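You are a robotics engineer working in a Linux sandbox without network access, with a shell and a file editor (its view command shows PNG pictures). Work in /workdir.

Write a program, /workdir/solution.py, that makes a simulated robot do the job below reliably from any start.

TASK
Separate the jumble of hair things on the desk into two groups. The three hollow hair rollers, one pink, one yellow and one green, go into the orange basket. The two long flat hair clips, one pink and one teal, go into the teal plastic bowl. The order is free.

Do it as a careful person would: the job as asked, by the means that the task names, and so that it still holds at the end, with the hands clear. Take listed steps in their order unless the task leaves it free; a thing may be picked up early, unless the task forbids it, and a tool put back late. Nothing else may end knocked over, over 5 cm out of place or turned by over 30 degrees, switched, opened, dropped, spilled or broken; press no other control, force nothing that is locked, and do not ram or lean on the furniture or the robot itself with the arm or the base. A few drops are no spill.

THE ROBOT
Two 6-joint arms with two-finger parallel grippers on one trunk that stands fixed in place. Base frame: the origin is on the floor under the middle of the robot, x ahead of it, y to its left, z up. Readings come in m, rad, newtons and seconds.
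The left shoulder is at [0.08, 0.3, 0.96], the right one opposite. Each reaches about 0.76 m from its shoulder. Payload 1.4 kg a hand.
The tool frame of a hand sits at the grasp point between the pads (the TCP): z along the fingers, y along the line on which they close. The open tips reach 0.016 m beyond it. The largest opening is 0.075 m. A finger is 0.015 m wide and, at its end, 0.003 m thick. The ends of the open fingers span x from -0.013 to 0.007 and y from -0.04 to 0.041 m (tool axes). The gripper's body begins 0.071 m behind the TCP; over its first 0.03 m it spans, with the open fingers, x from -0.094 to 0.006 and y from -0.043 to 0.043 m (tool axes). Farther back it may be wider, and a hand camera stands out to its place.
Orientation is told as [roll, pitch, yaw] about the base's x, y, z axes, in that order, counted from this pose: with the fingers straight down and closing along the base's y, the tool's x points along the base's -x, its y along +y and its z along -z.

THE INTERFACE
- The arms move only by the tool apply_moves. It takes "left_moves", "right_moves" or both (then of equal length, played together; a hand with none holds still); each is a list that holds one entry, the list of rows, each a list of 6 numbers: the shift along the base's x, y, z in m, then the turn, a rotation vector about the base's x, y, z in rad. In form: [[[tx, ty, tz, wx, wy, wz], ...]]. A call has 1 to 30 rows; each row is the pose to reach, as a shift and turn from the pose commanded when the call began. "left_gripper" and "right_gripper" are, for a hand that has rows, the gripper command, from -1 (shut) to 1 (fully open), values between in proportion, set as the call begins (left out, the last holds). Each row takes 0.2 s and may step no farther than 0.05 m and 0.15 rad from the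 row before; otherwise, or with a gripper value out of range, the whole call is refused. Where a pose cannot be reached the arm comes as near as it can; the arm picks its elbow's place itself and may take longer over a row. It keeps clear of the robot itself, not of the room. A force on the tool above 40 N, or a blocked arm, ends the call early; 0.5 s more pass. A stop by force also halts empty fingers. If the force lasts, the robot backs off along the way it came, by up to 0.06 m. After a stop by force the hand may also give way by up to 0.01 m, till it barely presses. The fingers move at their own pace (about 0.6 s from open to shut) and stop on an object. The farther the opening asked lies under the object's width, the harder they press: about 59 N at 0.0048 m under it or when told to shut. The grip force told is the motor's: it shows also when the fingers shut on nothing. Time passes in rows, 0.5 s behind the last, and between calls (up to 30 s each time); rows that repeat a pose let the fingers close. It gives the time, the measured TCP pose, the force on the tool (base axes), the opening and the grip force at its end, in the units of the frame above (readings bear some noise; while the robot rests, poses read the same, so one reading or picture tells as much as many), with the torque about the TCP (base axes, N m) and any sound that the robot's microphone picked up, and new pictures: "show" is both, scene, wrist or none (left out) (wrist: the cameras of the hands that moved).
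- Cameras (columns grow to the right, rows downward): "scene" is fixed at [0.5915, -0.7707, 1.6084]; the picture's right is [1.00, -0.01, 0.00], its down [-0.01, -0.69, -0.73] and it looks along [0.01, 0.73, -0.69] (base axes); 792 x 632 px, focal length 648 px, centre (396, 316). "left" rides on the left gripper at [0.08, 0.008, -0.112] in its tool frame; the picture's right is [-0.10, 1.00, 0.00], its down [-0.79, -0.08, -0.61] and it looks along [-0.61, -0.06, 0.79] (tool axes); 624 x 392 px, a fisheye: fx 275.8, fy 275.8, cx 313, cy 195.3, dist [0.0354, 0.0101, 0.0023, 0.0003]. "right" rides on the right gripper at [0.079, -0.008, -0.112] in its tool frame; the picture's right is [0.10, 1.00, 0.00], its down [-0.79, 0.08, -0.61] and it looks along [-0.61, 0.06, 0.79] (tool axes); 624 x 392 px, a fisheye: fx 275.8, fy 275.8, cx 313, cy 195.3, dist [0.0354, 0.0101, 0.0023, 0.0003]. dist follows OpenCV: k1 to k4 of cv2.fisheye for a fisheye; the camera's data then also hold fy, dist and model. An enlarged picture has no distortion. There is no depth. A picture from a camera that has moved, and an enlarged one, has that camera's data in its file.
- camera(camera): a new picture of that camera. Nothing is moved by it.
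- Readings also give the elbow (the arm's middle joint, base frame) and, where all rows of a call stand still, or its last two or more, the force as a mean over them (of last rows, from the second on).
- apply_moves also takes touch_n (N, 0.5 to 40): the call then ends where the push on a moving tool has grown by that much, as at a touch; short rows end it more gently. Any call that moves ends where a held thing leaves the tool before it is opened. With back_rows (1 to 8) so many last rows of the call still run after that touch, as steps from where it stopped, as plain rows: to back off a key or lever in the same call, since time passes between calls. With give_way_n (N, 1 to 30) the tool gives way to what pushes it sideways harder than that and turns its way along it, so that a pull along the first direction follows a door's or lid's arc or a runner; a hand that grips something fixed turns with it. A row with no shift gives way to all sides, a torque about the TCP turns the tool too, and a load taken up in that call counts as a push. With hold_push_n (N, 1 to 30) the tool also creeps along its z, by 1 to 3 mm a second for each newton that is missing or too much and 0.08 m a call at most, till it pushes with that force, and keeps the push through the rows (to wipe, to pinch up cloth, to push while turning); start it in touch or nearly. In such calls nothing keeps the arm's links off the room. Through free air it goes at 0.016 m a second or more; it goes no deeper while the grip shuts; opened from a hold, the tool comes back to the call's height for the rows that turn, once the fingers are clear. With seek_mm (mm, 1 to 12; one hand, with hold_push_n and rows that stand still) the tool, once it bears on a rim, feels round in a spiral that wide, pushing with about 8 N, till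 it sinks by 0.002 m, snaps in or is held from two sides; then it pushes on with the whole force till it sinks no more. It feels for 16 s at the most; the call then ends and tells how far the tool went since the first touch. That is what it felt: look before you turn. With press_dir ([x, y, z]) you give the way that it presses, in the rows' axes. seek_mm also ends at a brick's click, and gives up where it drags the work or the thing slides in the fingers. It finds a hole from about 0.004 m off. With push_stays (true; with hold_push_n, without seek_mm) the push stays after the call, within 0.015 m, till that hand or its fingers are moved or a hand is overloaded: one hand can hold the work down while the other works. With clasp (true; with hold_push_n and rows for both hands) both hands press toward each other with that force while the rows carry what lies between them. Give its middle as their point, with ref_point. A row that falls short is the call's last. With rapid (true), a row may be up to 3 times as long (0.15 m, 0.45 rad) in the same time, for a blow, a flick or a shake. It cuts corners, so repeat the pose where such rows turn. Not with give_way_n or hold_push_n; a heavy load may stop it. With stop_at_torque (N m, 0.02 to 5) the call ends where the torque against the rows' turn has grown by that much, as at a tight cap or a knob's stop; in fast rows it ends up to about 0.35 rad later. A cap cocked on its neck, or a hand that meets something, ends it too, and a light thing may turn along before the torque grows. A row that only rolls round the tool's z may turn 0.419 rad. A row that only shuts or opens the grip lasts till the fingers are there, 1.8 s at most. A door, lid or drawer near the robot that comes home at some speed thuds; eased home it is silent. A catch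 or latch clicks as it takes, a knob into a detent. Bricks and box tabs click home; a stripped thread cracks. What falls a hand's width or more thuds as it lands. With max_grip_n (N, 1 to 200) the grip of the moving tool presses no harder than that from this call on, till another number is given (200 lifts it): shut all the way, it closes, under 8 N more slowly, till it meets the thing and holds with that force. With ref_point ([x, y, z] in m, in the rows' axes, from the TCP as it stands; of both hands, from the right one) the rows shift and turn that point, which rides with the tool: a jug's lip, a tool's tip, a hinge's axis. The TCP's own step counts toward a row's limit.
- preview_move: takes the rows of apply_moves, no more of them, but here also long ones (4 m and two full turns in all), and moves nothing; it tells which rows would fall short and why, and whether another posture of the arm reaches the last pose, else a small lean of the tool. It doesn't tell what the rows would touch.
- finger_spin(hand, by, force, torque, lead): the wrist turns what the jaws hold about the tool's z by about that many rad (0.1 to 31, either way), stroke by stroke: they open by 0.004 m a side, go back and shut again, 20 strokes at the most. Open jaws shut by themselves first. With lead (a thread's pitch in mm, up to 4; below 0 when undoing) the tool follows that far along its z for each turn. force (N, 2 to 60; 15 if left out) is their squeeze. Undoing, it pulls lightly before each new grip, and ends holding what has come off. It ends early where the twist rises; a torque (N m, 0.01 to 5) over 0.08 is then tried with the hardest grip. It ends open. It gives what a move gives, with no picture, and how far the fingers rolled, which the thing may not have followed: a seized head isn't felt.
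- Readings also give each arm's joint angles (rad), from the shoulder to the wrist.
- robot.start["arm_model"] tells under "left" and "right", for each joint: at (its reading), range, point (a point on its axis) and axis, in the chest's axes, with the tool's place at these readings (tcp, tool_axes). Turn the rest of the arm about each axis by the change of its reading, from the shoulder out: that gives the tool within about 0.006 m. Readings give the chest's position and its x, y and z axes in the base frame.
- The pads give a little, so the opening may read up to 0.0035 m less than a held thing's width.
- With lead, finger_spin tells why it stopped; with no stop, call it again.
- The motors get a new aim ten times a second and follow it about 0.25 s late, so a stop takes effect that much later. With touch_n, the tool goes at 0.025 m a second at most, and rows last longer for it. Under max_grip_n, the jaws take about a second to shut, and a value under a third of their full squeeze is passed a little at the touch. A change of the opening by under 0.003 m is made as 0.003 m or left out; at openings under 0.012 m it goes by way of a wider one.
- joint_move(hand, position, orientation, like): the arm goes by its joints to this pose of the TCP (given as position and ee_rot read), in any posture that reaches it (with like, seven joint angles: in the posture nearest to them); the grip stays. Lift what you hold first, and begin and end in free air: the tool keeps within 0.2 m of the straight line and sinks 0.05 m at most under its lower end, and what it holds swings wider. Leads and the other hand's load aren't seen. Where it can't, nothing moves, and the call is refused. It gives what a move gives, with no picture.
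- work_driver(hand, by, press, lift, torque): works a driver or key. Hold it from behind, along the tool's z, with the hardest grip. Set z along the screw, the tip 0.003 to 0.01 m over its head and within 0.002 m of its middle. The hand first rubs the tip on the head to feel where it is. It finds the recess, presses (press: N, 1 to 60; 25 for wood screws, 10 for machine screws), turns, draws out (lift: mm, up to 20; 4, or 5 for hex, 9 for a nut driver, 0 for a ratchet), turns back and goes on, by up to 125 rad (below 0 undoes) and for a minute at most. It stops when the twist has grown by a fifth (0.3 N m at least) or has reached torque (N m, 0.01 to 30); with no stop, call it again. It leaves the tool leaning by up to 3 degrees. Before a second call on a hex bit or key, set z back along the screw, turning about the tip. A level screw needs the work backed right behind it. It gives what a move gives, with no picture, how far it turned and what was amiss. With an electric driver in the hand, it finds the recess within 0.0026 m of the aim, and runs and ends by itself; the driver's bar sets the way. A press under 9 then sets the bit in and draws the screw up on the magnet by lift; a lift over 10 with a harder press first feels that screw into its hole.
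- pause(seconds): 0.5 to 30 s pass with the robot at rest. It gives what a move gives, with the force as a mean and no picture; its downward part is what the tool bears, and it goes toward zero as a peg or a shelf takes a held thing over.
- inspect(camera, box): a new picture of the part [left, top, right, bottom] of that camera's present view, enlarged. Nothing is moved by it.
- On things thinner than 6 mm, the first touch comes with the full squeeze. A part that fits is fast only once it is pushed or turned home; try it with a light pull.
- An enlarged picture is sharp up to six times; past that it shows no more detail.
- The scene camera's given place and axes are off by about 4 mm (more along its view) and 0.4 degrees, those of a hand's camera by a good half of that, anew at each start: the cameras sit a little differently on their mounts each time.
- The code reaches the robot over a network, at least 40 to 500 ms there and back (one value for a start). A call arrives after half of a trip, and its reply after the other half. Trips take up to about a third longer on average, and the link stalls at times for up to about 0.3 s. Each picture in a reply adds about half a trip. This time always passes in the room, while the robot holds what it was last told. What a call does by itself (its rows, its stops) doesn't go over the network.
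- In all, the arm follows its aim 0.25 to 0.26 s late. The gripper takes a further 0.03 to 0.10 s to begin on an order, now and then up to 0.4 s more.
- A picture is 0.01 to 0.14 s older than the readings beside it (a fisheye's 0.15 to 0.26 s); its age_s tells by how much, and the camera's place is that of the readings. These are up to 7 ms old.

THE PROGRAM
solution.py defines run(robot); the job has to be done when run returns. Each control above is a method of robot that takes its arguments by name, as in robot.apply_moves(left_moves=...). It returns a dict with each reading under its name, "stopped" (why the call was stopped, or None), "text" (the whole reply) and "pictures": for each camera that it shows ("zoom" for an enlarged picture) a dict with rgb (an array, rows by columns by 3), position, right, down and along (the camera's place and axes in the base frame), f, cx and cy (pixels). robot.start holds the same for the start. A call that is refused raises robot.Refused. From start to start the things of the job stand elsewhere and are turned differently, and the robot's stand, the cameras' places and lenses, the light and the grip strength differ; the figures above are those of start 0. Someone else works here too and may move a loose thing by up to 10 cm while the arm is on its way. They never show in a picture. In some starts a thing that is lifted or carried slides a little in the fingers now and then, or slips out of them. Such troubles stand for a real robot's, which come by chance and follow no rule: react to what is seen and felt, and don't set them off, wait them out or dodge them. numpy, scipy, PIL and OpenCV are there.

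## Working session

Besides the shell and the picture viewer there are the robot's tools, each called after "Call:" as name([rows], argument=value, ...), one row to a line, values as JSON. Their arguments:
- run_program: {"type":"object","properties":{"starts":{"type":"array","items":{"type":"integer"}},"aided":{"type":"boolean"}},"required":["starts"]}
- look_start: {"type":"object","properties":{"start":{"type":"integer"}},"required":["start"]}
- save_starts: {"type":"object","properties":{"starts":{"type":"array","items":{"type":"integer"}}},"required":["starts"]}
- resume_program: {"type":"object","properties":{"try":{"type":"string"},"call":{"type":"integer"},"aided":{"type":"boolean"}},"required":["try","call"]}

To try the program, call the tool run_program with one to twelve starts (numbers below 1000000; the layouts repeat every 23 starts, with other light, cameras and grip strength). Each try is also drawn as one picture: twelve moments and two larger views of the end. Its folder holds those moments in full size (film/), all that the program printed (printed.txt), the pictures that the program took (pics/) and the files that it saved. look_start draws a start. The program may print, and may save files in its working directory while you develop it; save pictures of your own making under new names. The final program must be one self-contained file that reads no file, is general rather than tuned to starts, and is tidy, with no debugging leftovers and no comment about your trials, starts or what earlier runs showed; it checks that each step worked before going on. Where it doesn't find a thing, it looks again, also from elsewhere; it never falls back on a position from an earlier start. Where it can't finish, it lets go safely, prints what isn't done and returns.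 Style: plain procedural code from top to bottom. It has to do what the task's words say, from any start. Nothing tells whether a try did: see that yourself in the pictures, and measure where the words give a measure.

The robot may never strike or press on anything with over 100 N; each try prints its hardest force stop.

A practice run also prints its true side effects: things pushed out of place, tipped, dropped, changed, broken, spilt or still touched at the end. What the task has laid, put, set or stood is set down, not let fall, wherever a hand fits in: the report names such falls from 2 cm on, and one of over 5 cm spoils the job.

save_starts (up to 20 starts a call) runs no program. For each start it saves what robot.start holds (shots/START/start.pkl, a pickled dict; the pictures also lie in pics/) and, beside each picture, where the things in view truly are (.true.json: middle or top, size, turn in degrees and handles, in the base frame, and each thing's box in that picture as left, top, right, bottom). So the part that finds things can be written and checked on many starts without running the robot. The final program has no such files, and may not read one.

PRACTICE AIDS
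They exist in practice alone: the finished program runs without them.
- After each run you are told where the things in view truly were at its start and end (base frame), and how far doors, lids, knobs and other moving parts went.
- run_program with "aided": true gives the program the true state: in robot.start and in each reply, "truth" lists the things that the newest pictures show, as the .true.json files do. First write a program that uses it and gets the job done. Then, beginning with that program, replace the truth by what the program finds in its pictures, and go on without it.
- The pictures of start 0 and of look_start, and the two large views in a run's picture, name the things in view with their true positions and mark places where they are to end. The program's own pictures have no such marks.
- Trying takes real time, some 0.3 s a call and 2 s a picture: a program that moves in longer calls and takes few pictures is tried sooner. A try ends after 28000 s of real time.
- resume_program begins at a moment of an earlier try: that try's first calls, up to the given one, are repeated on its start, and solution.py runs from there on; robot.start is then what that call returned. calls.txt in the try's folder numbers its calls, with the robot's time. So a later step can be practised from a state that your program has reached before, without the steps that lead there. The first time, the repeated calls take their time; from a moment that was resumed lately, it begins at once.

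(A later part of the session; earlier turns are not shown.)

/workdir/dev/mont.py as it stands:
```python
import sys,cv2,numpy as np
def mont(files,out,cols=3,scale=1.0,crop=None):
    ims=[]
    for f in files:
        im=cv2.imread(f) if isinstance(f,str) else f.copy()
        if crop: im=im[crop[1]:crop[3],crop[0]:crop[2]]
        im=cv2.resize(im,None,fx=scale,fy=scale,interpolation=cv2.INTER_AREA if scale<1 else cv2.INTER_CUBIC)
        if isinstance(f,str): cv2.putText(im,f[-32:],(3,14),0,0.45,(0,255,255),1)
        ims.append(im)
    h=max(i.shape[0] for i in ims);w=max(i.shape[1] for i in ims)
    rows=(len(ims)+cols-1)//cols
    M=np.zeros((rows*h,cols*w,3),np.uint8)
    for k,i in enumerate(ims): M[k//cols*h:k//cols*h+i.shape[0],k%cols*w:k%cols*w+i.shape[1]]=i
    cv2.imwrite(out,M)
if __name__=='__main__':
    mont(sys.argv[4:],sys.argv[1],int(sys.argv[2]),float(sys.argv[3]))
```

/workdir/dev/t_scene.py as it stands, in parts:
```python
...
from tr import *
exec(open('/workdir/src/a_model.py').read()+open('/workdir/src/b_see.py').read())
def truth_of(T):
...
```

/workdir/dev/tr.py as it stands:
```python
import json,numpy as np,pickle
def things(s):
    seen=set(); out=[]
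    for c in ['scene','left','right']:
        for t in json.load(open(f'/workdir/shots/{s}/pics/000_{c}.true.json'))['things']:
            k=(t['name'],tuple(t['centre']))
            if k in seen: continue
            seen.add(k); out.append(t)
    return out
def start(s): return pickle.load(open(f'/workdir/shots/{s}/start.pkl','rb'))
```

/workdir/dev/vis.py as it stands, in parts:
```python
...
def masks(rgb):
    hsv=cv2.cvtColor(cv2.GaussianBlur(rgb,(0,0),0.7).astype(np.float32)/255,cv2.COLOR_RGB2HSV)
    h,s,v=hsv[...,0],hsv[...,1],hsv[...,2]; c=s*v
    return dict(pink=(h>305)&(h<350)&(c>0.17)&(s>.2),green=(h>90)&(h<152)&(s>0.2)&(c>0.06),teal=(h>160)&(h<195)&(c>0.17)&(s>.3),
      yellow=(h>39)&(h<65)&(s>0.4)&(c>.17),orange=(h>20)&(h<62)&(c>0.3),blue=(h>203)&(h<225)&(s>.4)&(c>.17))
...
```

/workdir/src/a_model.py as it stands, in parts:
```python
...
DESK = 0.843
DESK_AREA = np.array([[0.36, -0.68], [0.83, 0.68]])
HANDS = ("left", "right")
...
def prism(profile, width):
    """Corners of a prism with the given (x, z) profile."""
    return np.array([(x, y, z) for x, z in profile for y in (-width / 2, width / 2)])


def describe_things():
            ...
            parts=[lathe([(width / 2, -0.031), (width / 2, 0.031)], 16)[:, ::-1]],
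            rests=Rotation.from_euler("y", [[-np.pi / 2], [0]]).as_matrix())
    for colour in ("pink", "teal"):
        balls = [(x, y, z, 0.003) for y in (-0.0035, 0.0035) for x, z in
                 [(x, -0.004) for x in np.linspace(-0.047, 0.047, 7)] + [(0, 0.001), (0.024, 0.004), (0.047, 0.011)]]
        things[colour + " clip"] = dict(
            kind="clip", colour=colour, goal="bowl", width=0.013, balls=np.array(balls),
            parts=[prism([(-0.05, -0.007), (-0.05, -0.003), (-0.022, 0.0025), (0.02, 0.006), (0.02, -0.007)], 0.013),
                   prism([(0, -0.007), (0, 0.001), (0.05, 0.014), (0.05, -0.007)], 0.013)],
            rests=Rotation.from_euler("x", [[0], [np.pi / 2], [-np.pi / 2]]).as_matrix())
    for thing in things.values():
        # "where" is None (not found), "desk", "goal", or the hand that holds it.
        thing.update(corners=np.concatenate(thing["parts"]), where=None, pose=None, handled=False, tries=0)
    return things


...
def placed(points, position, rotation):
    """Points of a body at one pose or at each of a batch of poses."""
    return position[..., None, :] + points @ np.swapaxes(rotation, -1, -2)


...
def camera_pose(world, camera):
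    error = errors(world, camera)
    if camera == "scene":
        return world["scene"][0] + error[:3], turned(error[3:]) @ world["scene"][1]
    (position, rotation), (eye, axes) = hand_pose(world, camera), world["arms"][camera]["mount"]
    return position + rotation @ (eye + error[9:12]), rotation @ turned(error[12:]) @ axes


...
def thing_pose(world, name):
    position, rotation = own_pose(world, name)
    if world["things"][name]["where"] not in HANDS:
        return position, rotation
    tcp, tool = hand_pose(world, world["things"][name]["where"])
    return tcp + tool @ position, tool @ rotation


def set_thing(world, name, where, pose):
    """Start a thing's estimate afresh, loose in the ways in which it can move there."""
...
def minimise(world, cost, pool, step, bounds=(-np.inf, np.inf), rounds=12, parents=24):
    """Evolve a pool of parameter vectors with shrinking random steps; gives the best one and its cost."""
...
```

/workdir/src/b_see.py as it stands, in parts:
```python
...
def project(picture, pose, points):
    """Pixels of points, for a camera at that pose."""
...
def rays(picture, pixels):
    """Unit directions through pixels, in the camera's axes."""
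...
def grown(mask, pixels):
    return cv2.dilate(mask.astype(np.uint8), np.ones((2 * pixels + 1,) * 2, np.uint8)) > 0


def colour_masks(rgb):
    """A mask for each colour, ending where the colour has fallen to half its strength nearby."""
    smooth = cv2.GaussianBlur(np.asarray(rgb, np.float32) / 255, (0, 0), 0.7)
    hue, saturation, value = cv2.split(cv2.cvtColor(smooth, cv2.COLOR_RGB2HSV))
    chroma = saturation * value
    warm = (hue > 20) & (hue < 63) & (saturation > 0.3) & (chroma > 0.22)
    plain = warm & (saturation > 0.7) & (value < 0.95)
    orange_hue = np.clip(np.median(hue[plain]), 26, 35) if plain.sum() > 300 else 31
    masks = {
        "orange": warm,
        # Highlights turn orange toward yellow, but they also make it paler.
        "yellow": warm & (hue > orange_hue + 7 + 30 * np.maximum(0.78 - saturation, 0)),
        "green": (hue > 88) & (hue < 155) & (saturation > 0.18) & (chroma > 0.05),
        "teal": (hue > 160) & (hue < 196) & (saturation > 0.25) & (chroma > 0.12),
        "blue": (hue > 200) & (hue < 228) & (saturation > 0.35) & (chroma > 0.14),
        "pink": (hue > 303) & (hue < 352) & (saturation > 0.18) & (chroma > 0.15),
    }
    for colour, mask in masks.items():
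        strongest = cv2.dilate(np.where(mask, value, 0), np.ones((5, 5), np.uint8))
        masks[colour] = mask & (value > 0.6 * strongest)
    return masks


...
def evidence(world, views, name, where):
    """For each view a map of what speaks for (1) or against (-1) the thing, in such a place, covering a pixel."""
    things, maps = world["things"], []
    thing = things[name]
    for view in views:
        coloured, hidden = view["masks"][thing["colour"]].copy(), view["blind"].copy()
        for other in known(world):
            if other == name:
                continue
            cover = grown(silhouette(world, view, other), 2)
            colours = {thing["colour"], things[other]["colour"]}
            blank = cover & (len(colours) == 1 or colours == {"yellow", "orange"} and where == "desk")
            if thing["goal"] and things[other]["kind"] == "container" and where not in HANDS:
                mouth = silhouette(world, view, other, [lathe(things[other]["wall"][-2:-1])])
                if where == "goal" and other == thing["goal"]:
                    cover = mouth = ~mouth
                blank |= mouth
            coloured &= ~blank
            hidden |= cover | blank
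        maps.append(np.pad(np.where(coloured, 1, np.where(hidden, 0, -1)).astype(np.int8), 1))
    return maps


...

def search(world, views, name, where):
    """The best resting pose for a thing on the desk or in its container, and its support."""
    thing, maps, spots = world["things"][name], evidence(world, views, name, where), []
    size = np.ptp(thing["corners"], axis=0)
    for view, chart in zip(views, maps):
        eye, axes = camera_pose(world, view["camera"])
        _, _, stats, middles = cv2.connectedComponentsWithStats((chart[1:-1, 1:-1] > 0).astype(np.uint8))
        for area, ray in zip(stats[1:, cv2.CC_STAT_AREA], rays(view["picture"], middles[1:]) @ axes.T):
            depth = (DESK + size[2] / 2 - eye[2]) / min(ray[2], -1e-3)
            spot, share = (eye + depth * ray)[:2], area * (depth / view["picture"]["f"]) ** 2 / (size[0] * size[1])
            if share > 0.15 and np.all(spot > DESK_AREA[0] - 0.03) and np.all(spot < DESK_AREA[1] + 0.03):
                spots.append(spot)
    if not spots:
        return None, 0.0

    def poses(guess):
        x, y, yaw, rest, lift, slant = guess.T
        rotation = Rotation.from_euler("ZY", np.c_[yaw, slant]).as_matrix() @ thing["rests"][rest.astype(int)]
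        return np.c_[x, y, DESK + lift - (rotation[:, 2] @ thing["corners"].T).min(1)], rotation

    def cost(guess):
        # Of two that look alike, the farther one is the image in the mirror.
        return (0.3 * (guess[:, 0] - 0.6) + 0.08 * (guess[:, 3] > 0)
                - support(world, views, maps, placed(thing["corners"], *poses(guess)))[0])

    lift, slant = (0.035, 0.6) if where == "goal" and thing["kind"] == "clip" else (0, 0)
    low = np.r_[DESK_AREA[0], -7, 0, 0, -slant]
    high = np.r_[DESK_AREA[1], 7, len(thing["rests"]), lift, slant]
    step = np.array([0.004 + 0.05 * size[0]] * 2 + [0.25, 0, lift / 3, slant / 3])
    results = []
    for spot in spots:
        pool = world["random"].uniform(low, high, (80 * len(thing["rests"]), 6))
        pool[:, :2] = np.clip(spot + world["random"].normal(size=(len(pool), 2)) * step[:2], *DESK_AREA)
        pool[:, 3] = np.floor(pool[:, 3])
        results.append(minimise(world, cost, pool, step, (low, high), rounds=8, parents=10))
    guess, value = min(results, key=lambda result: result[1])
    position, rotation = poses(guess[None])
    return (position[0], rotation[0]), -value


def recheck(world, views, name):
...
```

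```bash
cd /workdir; cat > dev/t_mask.py <<'E'
import sys; sys.path.insert(0,'/workdir/dev')
from t_scene import *
from mont import mont
COL=dict(orange=(0,110,255),yellow=(0,255,255),green=(0,255,0),teal=(255,255,0),blue=(255,60,0),pink=(255,0,255))
def show(rgb):
    im=(cv2.cvtColor(cv2.cvtColor(rgb,cv2.COLOR_RGB2GRAY),cv2.COLOR_GRAY2BGR)*0.6).astype(np.uint8)
    for c,m in colour_masks(rgb).items(): im[m]=COL[c]
    return im
if __name__=='__main__':
    ims=[]
    for s in sys.argv[1:]:
        ims.append(show(start(int(s))['pictures']['scene']['rgb'] if s.isdigit() else cv2.imread(s)[:,:,::-1].copy()))
    mont(ims,'/workdir/dev/m1.png',3,0.7)
E
python3 dev/t_mask.py 2 13 15 36 16 20
```

```text
(no output)
```

View /workdir/dev/m1.png

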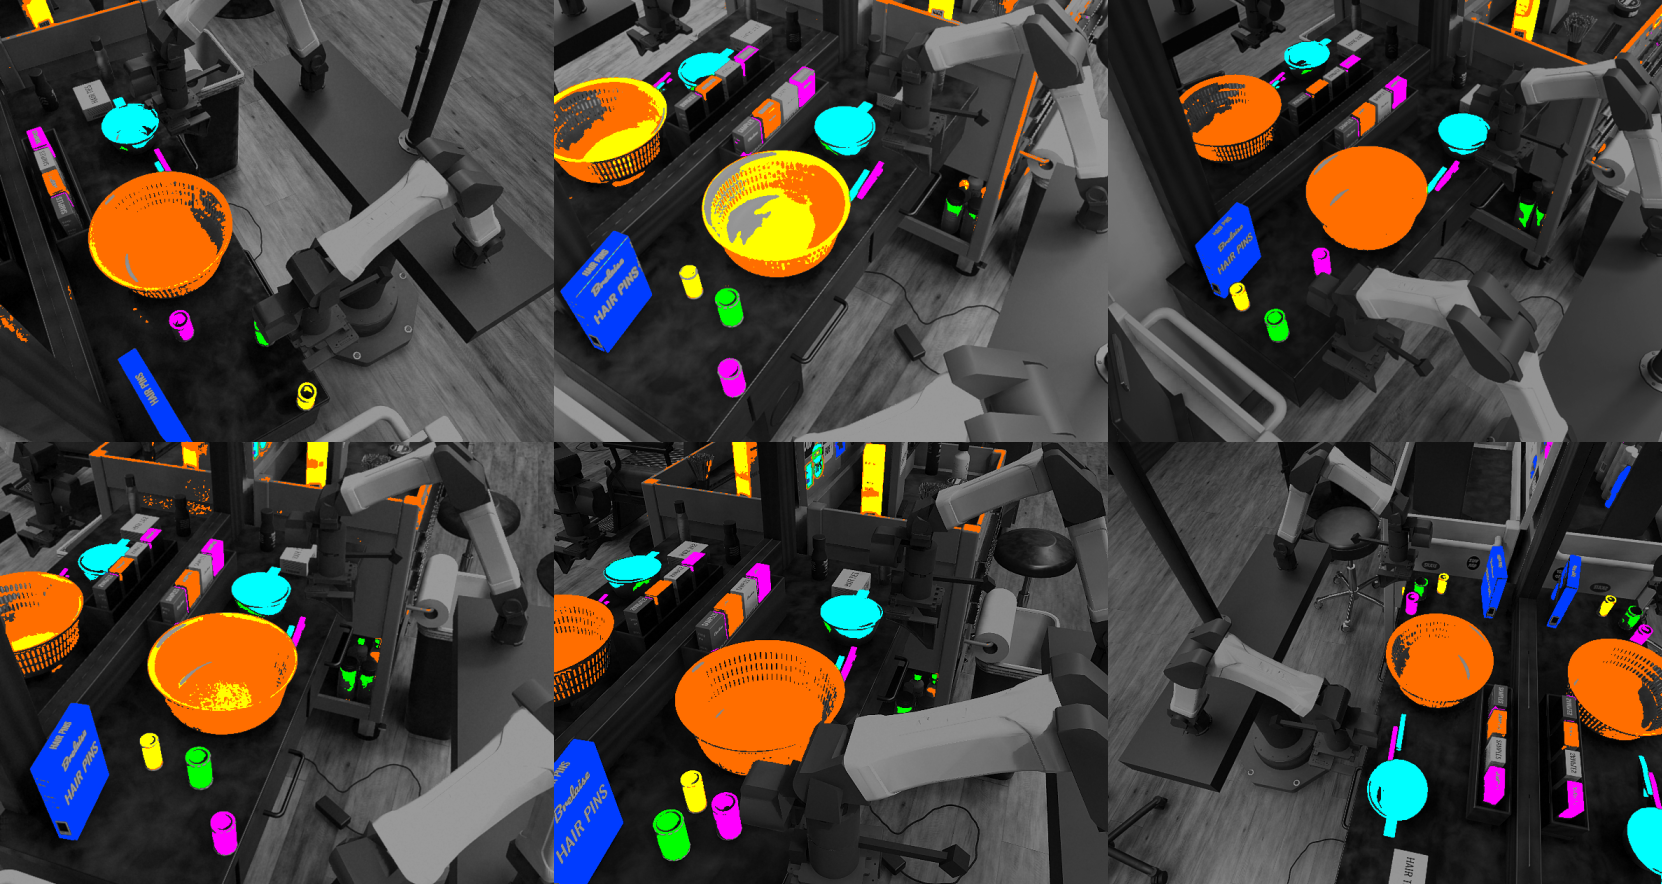

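```bash
cd /workdir; cat > dev/ed.py <<'E'
import re
def sub(f,a,b,cnt=1):
    f='/workdir/src/'+f; s=open(f).read(); assert s.count(a)>=1,(f,a[:60]); assert cnt!=1 or s.count(a)==1,('many',a[:60]); open(f,'w').write(s.replace(a,b))
def fn(f,name,new):
    f='/workdir/src/'+f; s=open(f).read(); m=re.search(r'^def %s\(.*?(?=^def |^# ----|\Z)'%name,s,re.S|re.M); assert m,name
    open(f,'w').write(s[:m.start()]+(new.strip('\n')+'\n\n\n' if new else '')+s[m.end():])
E
python3 - <<'E'
import sys; sys.path.insert(0,'dev')
from ed import *
sub('b_see.py','''        strongest = cv2.dilate(np.where(mask, value, 0), np.ones((5, 5), np.uint8))
        masks[colour] = mask & (value > 0.6 * strongest)''','''        strongest = cv2.dilate(np.where(mask, chroma, 0), np.ones((5, 5), np.uint8))
        masks[colour] = mask & (chroma > 0.5 * strongest)''')
sub('a_model.py','''                   prism([(0, -0.007), (0, 0.001), (0.05, 0.014), (0.05, -0.007)], 0.013)],''','''                   prism([(0, -0.007), (0, -0.004), (0.05, -0.004), (0.05, -0.007)], 0.013),
                   prism([(0.015, -0.003), (0.015, 0.0047), (0.05, 0.014), (0.05, 0.011)], 0.013)],''')
fn('b_see.py','support','''
def support(world, views, charts, name, positions, rotations):
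    """For a batch of poses: how well the colour fills the thing's silhouette and ends there, and how much is in sight.

    Both are summed over the views; a view adds 1 at best.
    """
    thing = world["things"][name]
    joins = np.cumsum([len(part) for part in thing["parts"]])[:-1]
    score, in_sight = np.zeros(len(positions)), np.zeros(len(positions))
    for view, chart in zip(views, charts):
        camera = camera_pose(world, view["camera"])
        for n, pixels in enumerate(project(view["picture"], camera, placed(thing["corners"], positions, rotations))):
            low, high = pixels.min(0), pixels.max(0)
            if np.any(high < 0) or np.any(low > chart.shape[::-1]) or (positions[n] - camera[0]) @ camera[1][:, 2] < 0:
                continue
            cell = (high - low).max() / 56
            origin = (low + high) / 2 - 40 * cell
            inside = np.zeros((80, 80), np.uint8)
            for part in np.split(((pixels - origin) / cell * 16).astype(np.int32), joins):
                cv2.fillConvexPoly(inside, cv2.convexHull(part), 1, shift=4)
            area = np.count_nonzero(inside)
            around = grown(inside, int(0.22 * np.sqrt(area))) & (inside == 0)
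            patch = cv2.warpAffine(chart, np.c_[np.eye(2) * cell, origin - 0.5], (80, 80),
                                   flags=cv2.INTER_LINEAR | cv2.WARP_INVERSE_MAP)
            score[n] += (patch[inside > 0].sum() - np.maximum(patch[around], 0).sum()) / area
            in_sight[n] += np.count_nonzero(patch[inside > 0]) / area
    return score, in_sight
''')
sub('b_see.py','''        maps.append(np.pad(np.where(coloured, 1, np.where(hidden, 0, -1)).astype(np.int8), 1))
    return maps''','''        charts.append(np.where(coloured, 1, np.where(hidden, 0, -1)).astype(np.float32))
    return charts''')
sub('b_see.py','things, maps = world["things"], []','things, charts = world["things"], []')
fn('b_see.py','search','''
def search(world, views, name, where):
    """The best resting pose for a thing on the desk or in its container, and its support."""
    thing, charts, spots = world["things"][name], evidence(world, views, name, where), []
    size = np.ptp(thing["corners"], axis=0)
    for view, chart in zip(views, charts):
        eye, axes = camera_pose(world, view["camera"])
        _, _, stats, middles = cv2.connectedComponentsWithStats((chart > 0).astype(np.uint8))
        for area, ray in zip(stats[1:, cv2.CC_STAT_AREA], rays(view["picture"], middles[1:]) @ axes.T):
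            depth = (DESK + size[2] / 2 - eye[2]) / min(ray[2], -1e-3)
            spot, share = (eye + depth * ray)[:2], area * (depth / view["picture"]["f"]) ** 2 / (size[0] * size[1])
            if share > 0.15 and np.all(spot > DESK_AREA[0] - 0.03) and np.all(spot < DESK_AREA[1] + 0.03):
                spots.append(spot)

    def poses(guess, rest):
        x, y, yaw, lift, slant = guess.T
        rotation = Rotation.from_euler("ZY", np.c_[yaw, slant]).as_matrix() @ thing["rests"][rest]
        return np.c_[x, y, DESK + lift - (rotation[:, 2] @ thing["corners"].T).min(1)], rotation

    def cost(guess, rest):
        # Of two that look alike, the farther one is the image in the mirror.
        return (np.maximum(guess[:, 0] - 0.75, 0) + 0.06 * (rest > 0)
                - support(world, views, charts, name, *poses(guess, rest))[0])

    lift, slant = (0.035, 0.6) if where == "goal" and thing["kind"] == "clip" else (0, 0)
    bounds = np.r_[DESK_AREA[0], -7, 0, -slant], np.r_[DESK_AREA[1], 7, lift, slant]
    step = np.array([0.004 + 0.05 * size[0]] * 2 + [0.25, lift / 3, slant / 3])
    best = None, 0.0
    for spot in spots:
        for rest in range(len(thing["rests"])):
            pool = world["random"].uniform(*bounds, (80, 5))
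            pool[:, :2] = np.clip(spot + world["random"].normal(size=(80, 2)) * 1.5 * step[:2], *DESK_AREA)
            # The outline says little about which end is which, so the other way round is tried as well.
            for _ in range(2):
                guess, value = minimise(world, lambda g: cost(g, rest), pool, step, bounds, rounds=7, parents=5)
                if -value > best[1]:
                    best = tuple(part[0] for part in poses(guess[None], rest)), -value
                if -value < max(best[1] - 0.4, 0.15):
                    break
                turns = [np.pi] if thing["goal"] else np.linspace(0, 2 * np.pi, 48)
                pool = np.array([[*guess[:2], (guess[2] + turn) % (2 * np.pi), *guess[3:]] for turn in turns])
    return best
''')
fn('b_see.py','recheck','''
def apart(thing, pose, other):
    """How far two poses of a thing lie apart, taking those that look alike as the same."""
    distances = np.linalg.norm(placed(thing["corners"], *pose)[:, None] - placed(thing["corners"], *other), axis=2)
    return max(distances.min(0).max(), distances.min(1).max())


def recheck(world, views, name):
    """Test where a thing is believed to be against the best other pose for it. True if the belief changed."""
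    thing, score, in_sight, pose = world["things"][name], 0.0, 0.0, None
    if thing["where"] in HANDS:
        return False
    if thing["where"]:
        pose, charts = thing_pose(world, name), evidence(world, views, name, thing["where"])
        (score,), (in_sight,) = support(world, views, charts, name, pose[0][None], pose[1][None])
        thing["best score"] = max(thing["best score"], score)
    doubted = pose is None or score < 0.5 * in_sight - 0.1
    for where in ("desk", "goal") if thing["handled"] else ("desk",):
        other, found = search(world, views, name, where)
        if found < max(score + 0.04, 0.55 if where == "desk" else 0.3):
            continue
        distance = np.inf if pose is None else apart(thing, pose, other)
        if distance > 0.012 and (doubted or distance < 0.05 or found > thing["best score"] + 0.1):
            set_thing(world, name, where, other)
            thing["best score"] = found
            return True
    if thing["where"] == "desk" and thing["goal"] and score < -0.3:
        thing["where"] = None
        return True
    return False
''')
E
python3 dev/t_scene.py $(seq 0 19) > dev/o1.txt & python3 dev/t_scene.py $(seq 20 39) > dev/o2.txt; wait; cat dev/o1.txt dev/o2.txt | sed 's/pin box:? //'
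```

```text
0 1.3s bab:12,-0,0 bob:7,4,0/-1 pib:13,-3,-0/-1 pir:14,29,-13 LYING grr:15,23,-11 LYING yellow roller:NONE pic:10,4,-0/-0 tec:10,4,-0/-1
1 1.4s bab:4,-0,0 bob:3,3,0/-1 pir:4,-5,-0 grr:4,-4,-0 yer:4,-4,-0 pic:4,3,-0/1 teal clip:NONE
2 1.3s bab:7,-9,0 bob:5,-10,-0/177 pib:4,-8,-0/0 pir:5,-11,0 green roller:NONE yer:5,-11,-0 pink clip:NONE teal clip:NONE
3 1.3s bab:-0,-1,0 bob:-4,2,-0/170 pib:-4,-2,-0/-0 pir:-4,-5,-0 grr:-3,-4,-0 yer:-3,-5,-0 pink clip:NONE teal clip:NONE
4 1.6s bab:2,0,0 bob:-2,2,0/-0 pir:3,-0,-0 green roller:NONE yer:2,0,-0 pic:-1,2,0/0 tec:-1,0,-0/-1
5 1.7s bab:-2,-0,0 bob:-3,-0,0/0 pib:-4,-6,-0/-1 pink roller:NONE grr:-4,21,-11 LYING yer:-3,35,-16 LYING pink clip:NONE tec:-1,-0,-0/0
6 1.4s bab:3,3,0 bob:3,4,0/1 pir:225,-477,-13 LYING green roller:NONE yer:-3,5,-0 pic:2,10,-0/2 tec:1,3,-0/1
7 1.4s bab:5,6,0 bowl:NONE pir:1,2,0 green roller:NONE yer:1,2,-0 pink clip:NONE teal clip:NONE
8 1.3s bab:7,8,0 bob:2,8,0/-1 pib:6,6,-0/-1 pir:7,7,-0 green roller:NONE yellow roller:NONE pink clip:NONE teal clip:NONE
9 1.5s bab:7,2,0 bob:3,-1,0/1 pir:7,22,-13 LYING grr:6,16,-11 LYING yellow roller:NONE pic:3,2,0/0 tec:3,1,-0/-1
10 1.3s bab:10,-2,0 bob:7,-1,0/0 pir:9,20,-13 LYING grr:10,17,-11 LYING yellow roller:NONE pink clip:NONE tec:9,0,-0/1
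11 1.4s bab:15,-13,0 bob:11,-14,0/-0 pib:14,-16,-0/-1 pir:194,-467,-13 LYING grr:15,-13,-0 yer:15,-14,-0 pink clip:NONE teal clip:NONE
12 1.3s bab:-0,6,0 bob:-0,10,-0/-1 pib:-3,3,-0/0 pir:-1,2,-0 grr:-2,1,-0 yer:-2,1,-0 pic:-1,-5,-0/180 teal clip:NONE
13 1.5s bab:4,-6,0 bob:2,-2,-0/0 pir:4,-11,0 grr:4,-10,-0 yer:3,-10,-0 pic:3,-4,-0/1 tec:6,-20,-0/185
14 1.3s bab:-2,-3,0 bob:-1,1,0/0 pir:204,-446,-13 LYING green roller:NONE yer:-5,34,-16 LYING pink clip:NONE teal clip:NONE
15 1.4s bab:10,-7,0 bob:10,-7,-0/212 pir:9,-10,0 grr:8,-9,-0 yer:8,-9,-0 pic:9,-7,-0/0 tec:11,-21,-0/185
16 1.4s bab:7,2,0 bob:8,4,-0/199 pir:6,-3,-0 grr:6,-2,-0 yer:7,-3,-0 pic:9,-19,0/185 teal clip:NONE
17 1.5s bab:0,3,0 bowl:NONE pir:2,-2,0 green roller:NONE yer:3,-3,-0 pic:0,5,-0/1 tec:2,-13,-0/186
18 1.6s bab:4,7,0 bob:2,8,0/-1 pir:142,-460,-13 LYING grr:5,11,-0 yer:5,11,-0 pic:3,8,-0/0 teal clip:NONE
19 1.3s bab:-3,-2,0 bob:-4,-1,0/-0 pib:-4,-4,-0/-1 pir:142,-439,0 green roller:NONE yer:-9,23,-16 LYING pink clip:NONE teal clip:NONE
20 1.3s bab:8,-6,0 bob:5,-4,0/-0 pib:7,-9,-0/-1 pir:7,-4,-0 green roller:NONE yer:7,15,-16 LYING pic:6,-4,-0/1 tec:6,-3,-0/-1
21 1.1s basket:NONE bob:-16,-6,0/221 pib:-11,-3,-0/-0 pir:-11,-3,0 grr:-10,-3,0 yer:-10,-3,-0 pic:-16,-4,0/0 tec:-14,-4,-0/-0
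22 1.6s bab:1,7,0 bob:0,4,-0/-1 pib:0,9,-0/-1 pir:120,-504,0 green roller:NONE yellow roller:NONE pink clip:NONE tec:-0,4,0/-2
23 1.4s bab:-2,-5,0 bob:-4,1,0/-0 pib:-4,-11,-0/-2 pir:-1,-4,-0 grr:2,8,-11 LYING yer:-2,-5,-0 pic:-1,-0,0/0 tec:-2,-2,-0/1
24 1.5s bab:-1,8,0 bob:-0,11,-0/184 pir:-2,1,-0 grr:-2,3,0 yer:-2,2,-0 pic:-0,-7,-0/181 teal clip:NONE
25 1.5s bab:8,-19,0 bob:9,-22,-0/182 pib:1,-16,-0/0 pir:4,-22,-0 green roller:NONE yer:3,-22,0 pic:6,-38,-0/183 teal clip:NONE
26 1.3s bab:-4,3,0 bob:-8,7,-0/192 pib:-4,-1,-0/0 pir:-3,-3,0 green roller:NONE yer:-1,-3,-0 pic:-4,-11,0/182 teal clip:NONE
27 1.3s bab:0,2,0 bob:-3,5,-0/212 pir:2,-3,-0 grr:3,-3,-0 yer:2,-3,-0 pic:2,-17,-0/184 teal clip:NONE
28 1.2s bab:-1,7,0 bob:-2,5,0/0 pib:-3,3,-0/-0 pir:-2,6,-0 grr:-5,9,-0 yer:-3,8,-0 pink clip:NONE teal clip:NONE
29 1.5s bab:-2,-6,0 bob:-5,-3,-0/188 pir:-2,-9,-0 grr:-1,-8,-0 yer:-0,-9,-0 pic:-4,-18,-0/181 teal clip:NONE
30 1.6s bab:6,14,-0 bob:3,10,0/-0 pin box:NONE pink roller:NONE grr:-1,37,-11 LYING yer:1,41,-16 LYING pink clip:NONE teal clip:NONE
31 1.5s bab:-1,-2,0 bob:-4,1,0/-1 pib:-5,-3,-0/-1 pir:299,-478,0 green roller:NONE yellow roller:NONE pic:-3,-0,-0/2 tec:-4,-2,-0/-1
32 1.3s bab:-8,-5,0 bob:-6,-2,0/0 pir:-12,13,-13 LYING grr:-12,11,-11 LYING yellow roller:NONE pic:-7,-2,-0/2 tec:-7,-1,-0/-0
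33 1.5s bab:-2,-9,0 bob:-4,-6,0/0 pir:-1,9,-13 LYING grr:-2,12,-11 LYING yellow roller:NONE pic:-3,-6,0/0 tec:-2,-4,-0/-1
34 1.5s bab:-4,4,0 bob:-4,4,0/0 pib:-7,5,-0/-1 pir:171,-464,-13 LYING grr:-9,12,-0 yer:-6,32,-16 LYING pic:-5,23,0/2 teal clip:NONE
35 1.3s bab:-2,9,0 bob:0,13,-0/-1 pib:-7,6,-0/1 pir:-5,5,0 grr:-6,4,-0 yer:-6,5,-0 pic:-1,-1,-0/179 teal clip:NONE
36 1.6s bab:2,5,0 bob:-1,8,-0/0 pir:2,-2,0 grr:2,-2,-0 yer:2,-2,-0 pic:1,-13,-0/183 teal clip:NONE
37 1.6s bab:-7,8,0 bob:-4,8,0/1 pink roller:NONE green roller:NONE yer:-10,16,-0 pink clip:NONE tec:-6,10,-0/-0
38 1.4s bab:-4,11,0 bob:-5,16,0/-0 pir:-5,6,-0 grr:-5,5,-0 yer:-5,6,-0 pic:-4,1,-0/182 teal clip:NONE
39 1.4s bab:1,-6,0 bob:2,-6,-0/-7 pin box:NONE pir:-0,-8,-0 grr:-1,-8,-0 yer:0,-8,-0 pic:2,-6,-0/1 tec:2,-6,-0/0
```

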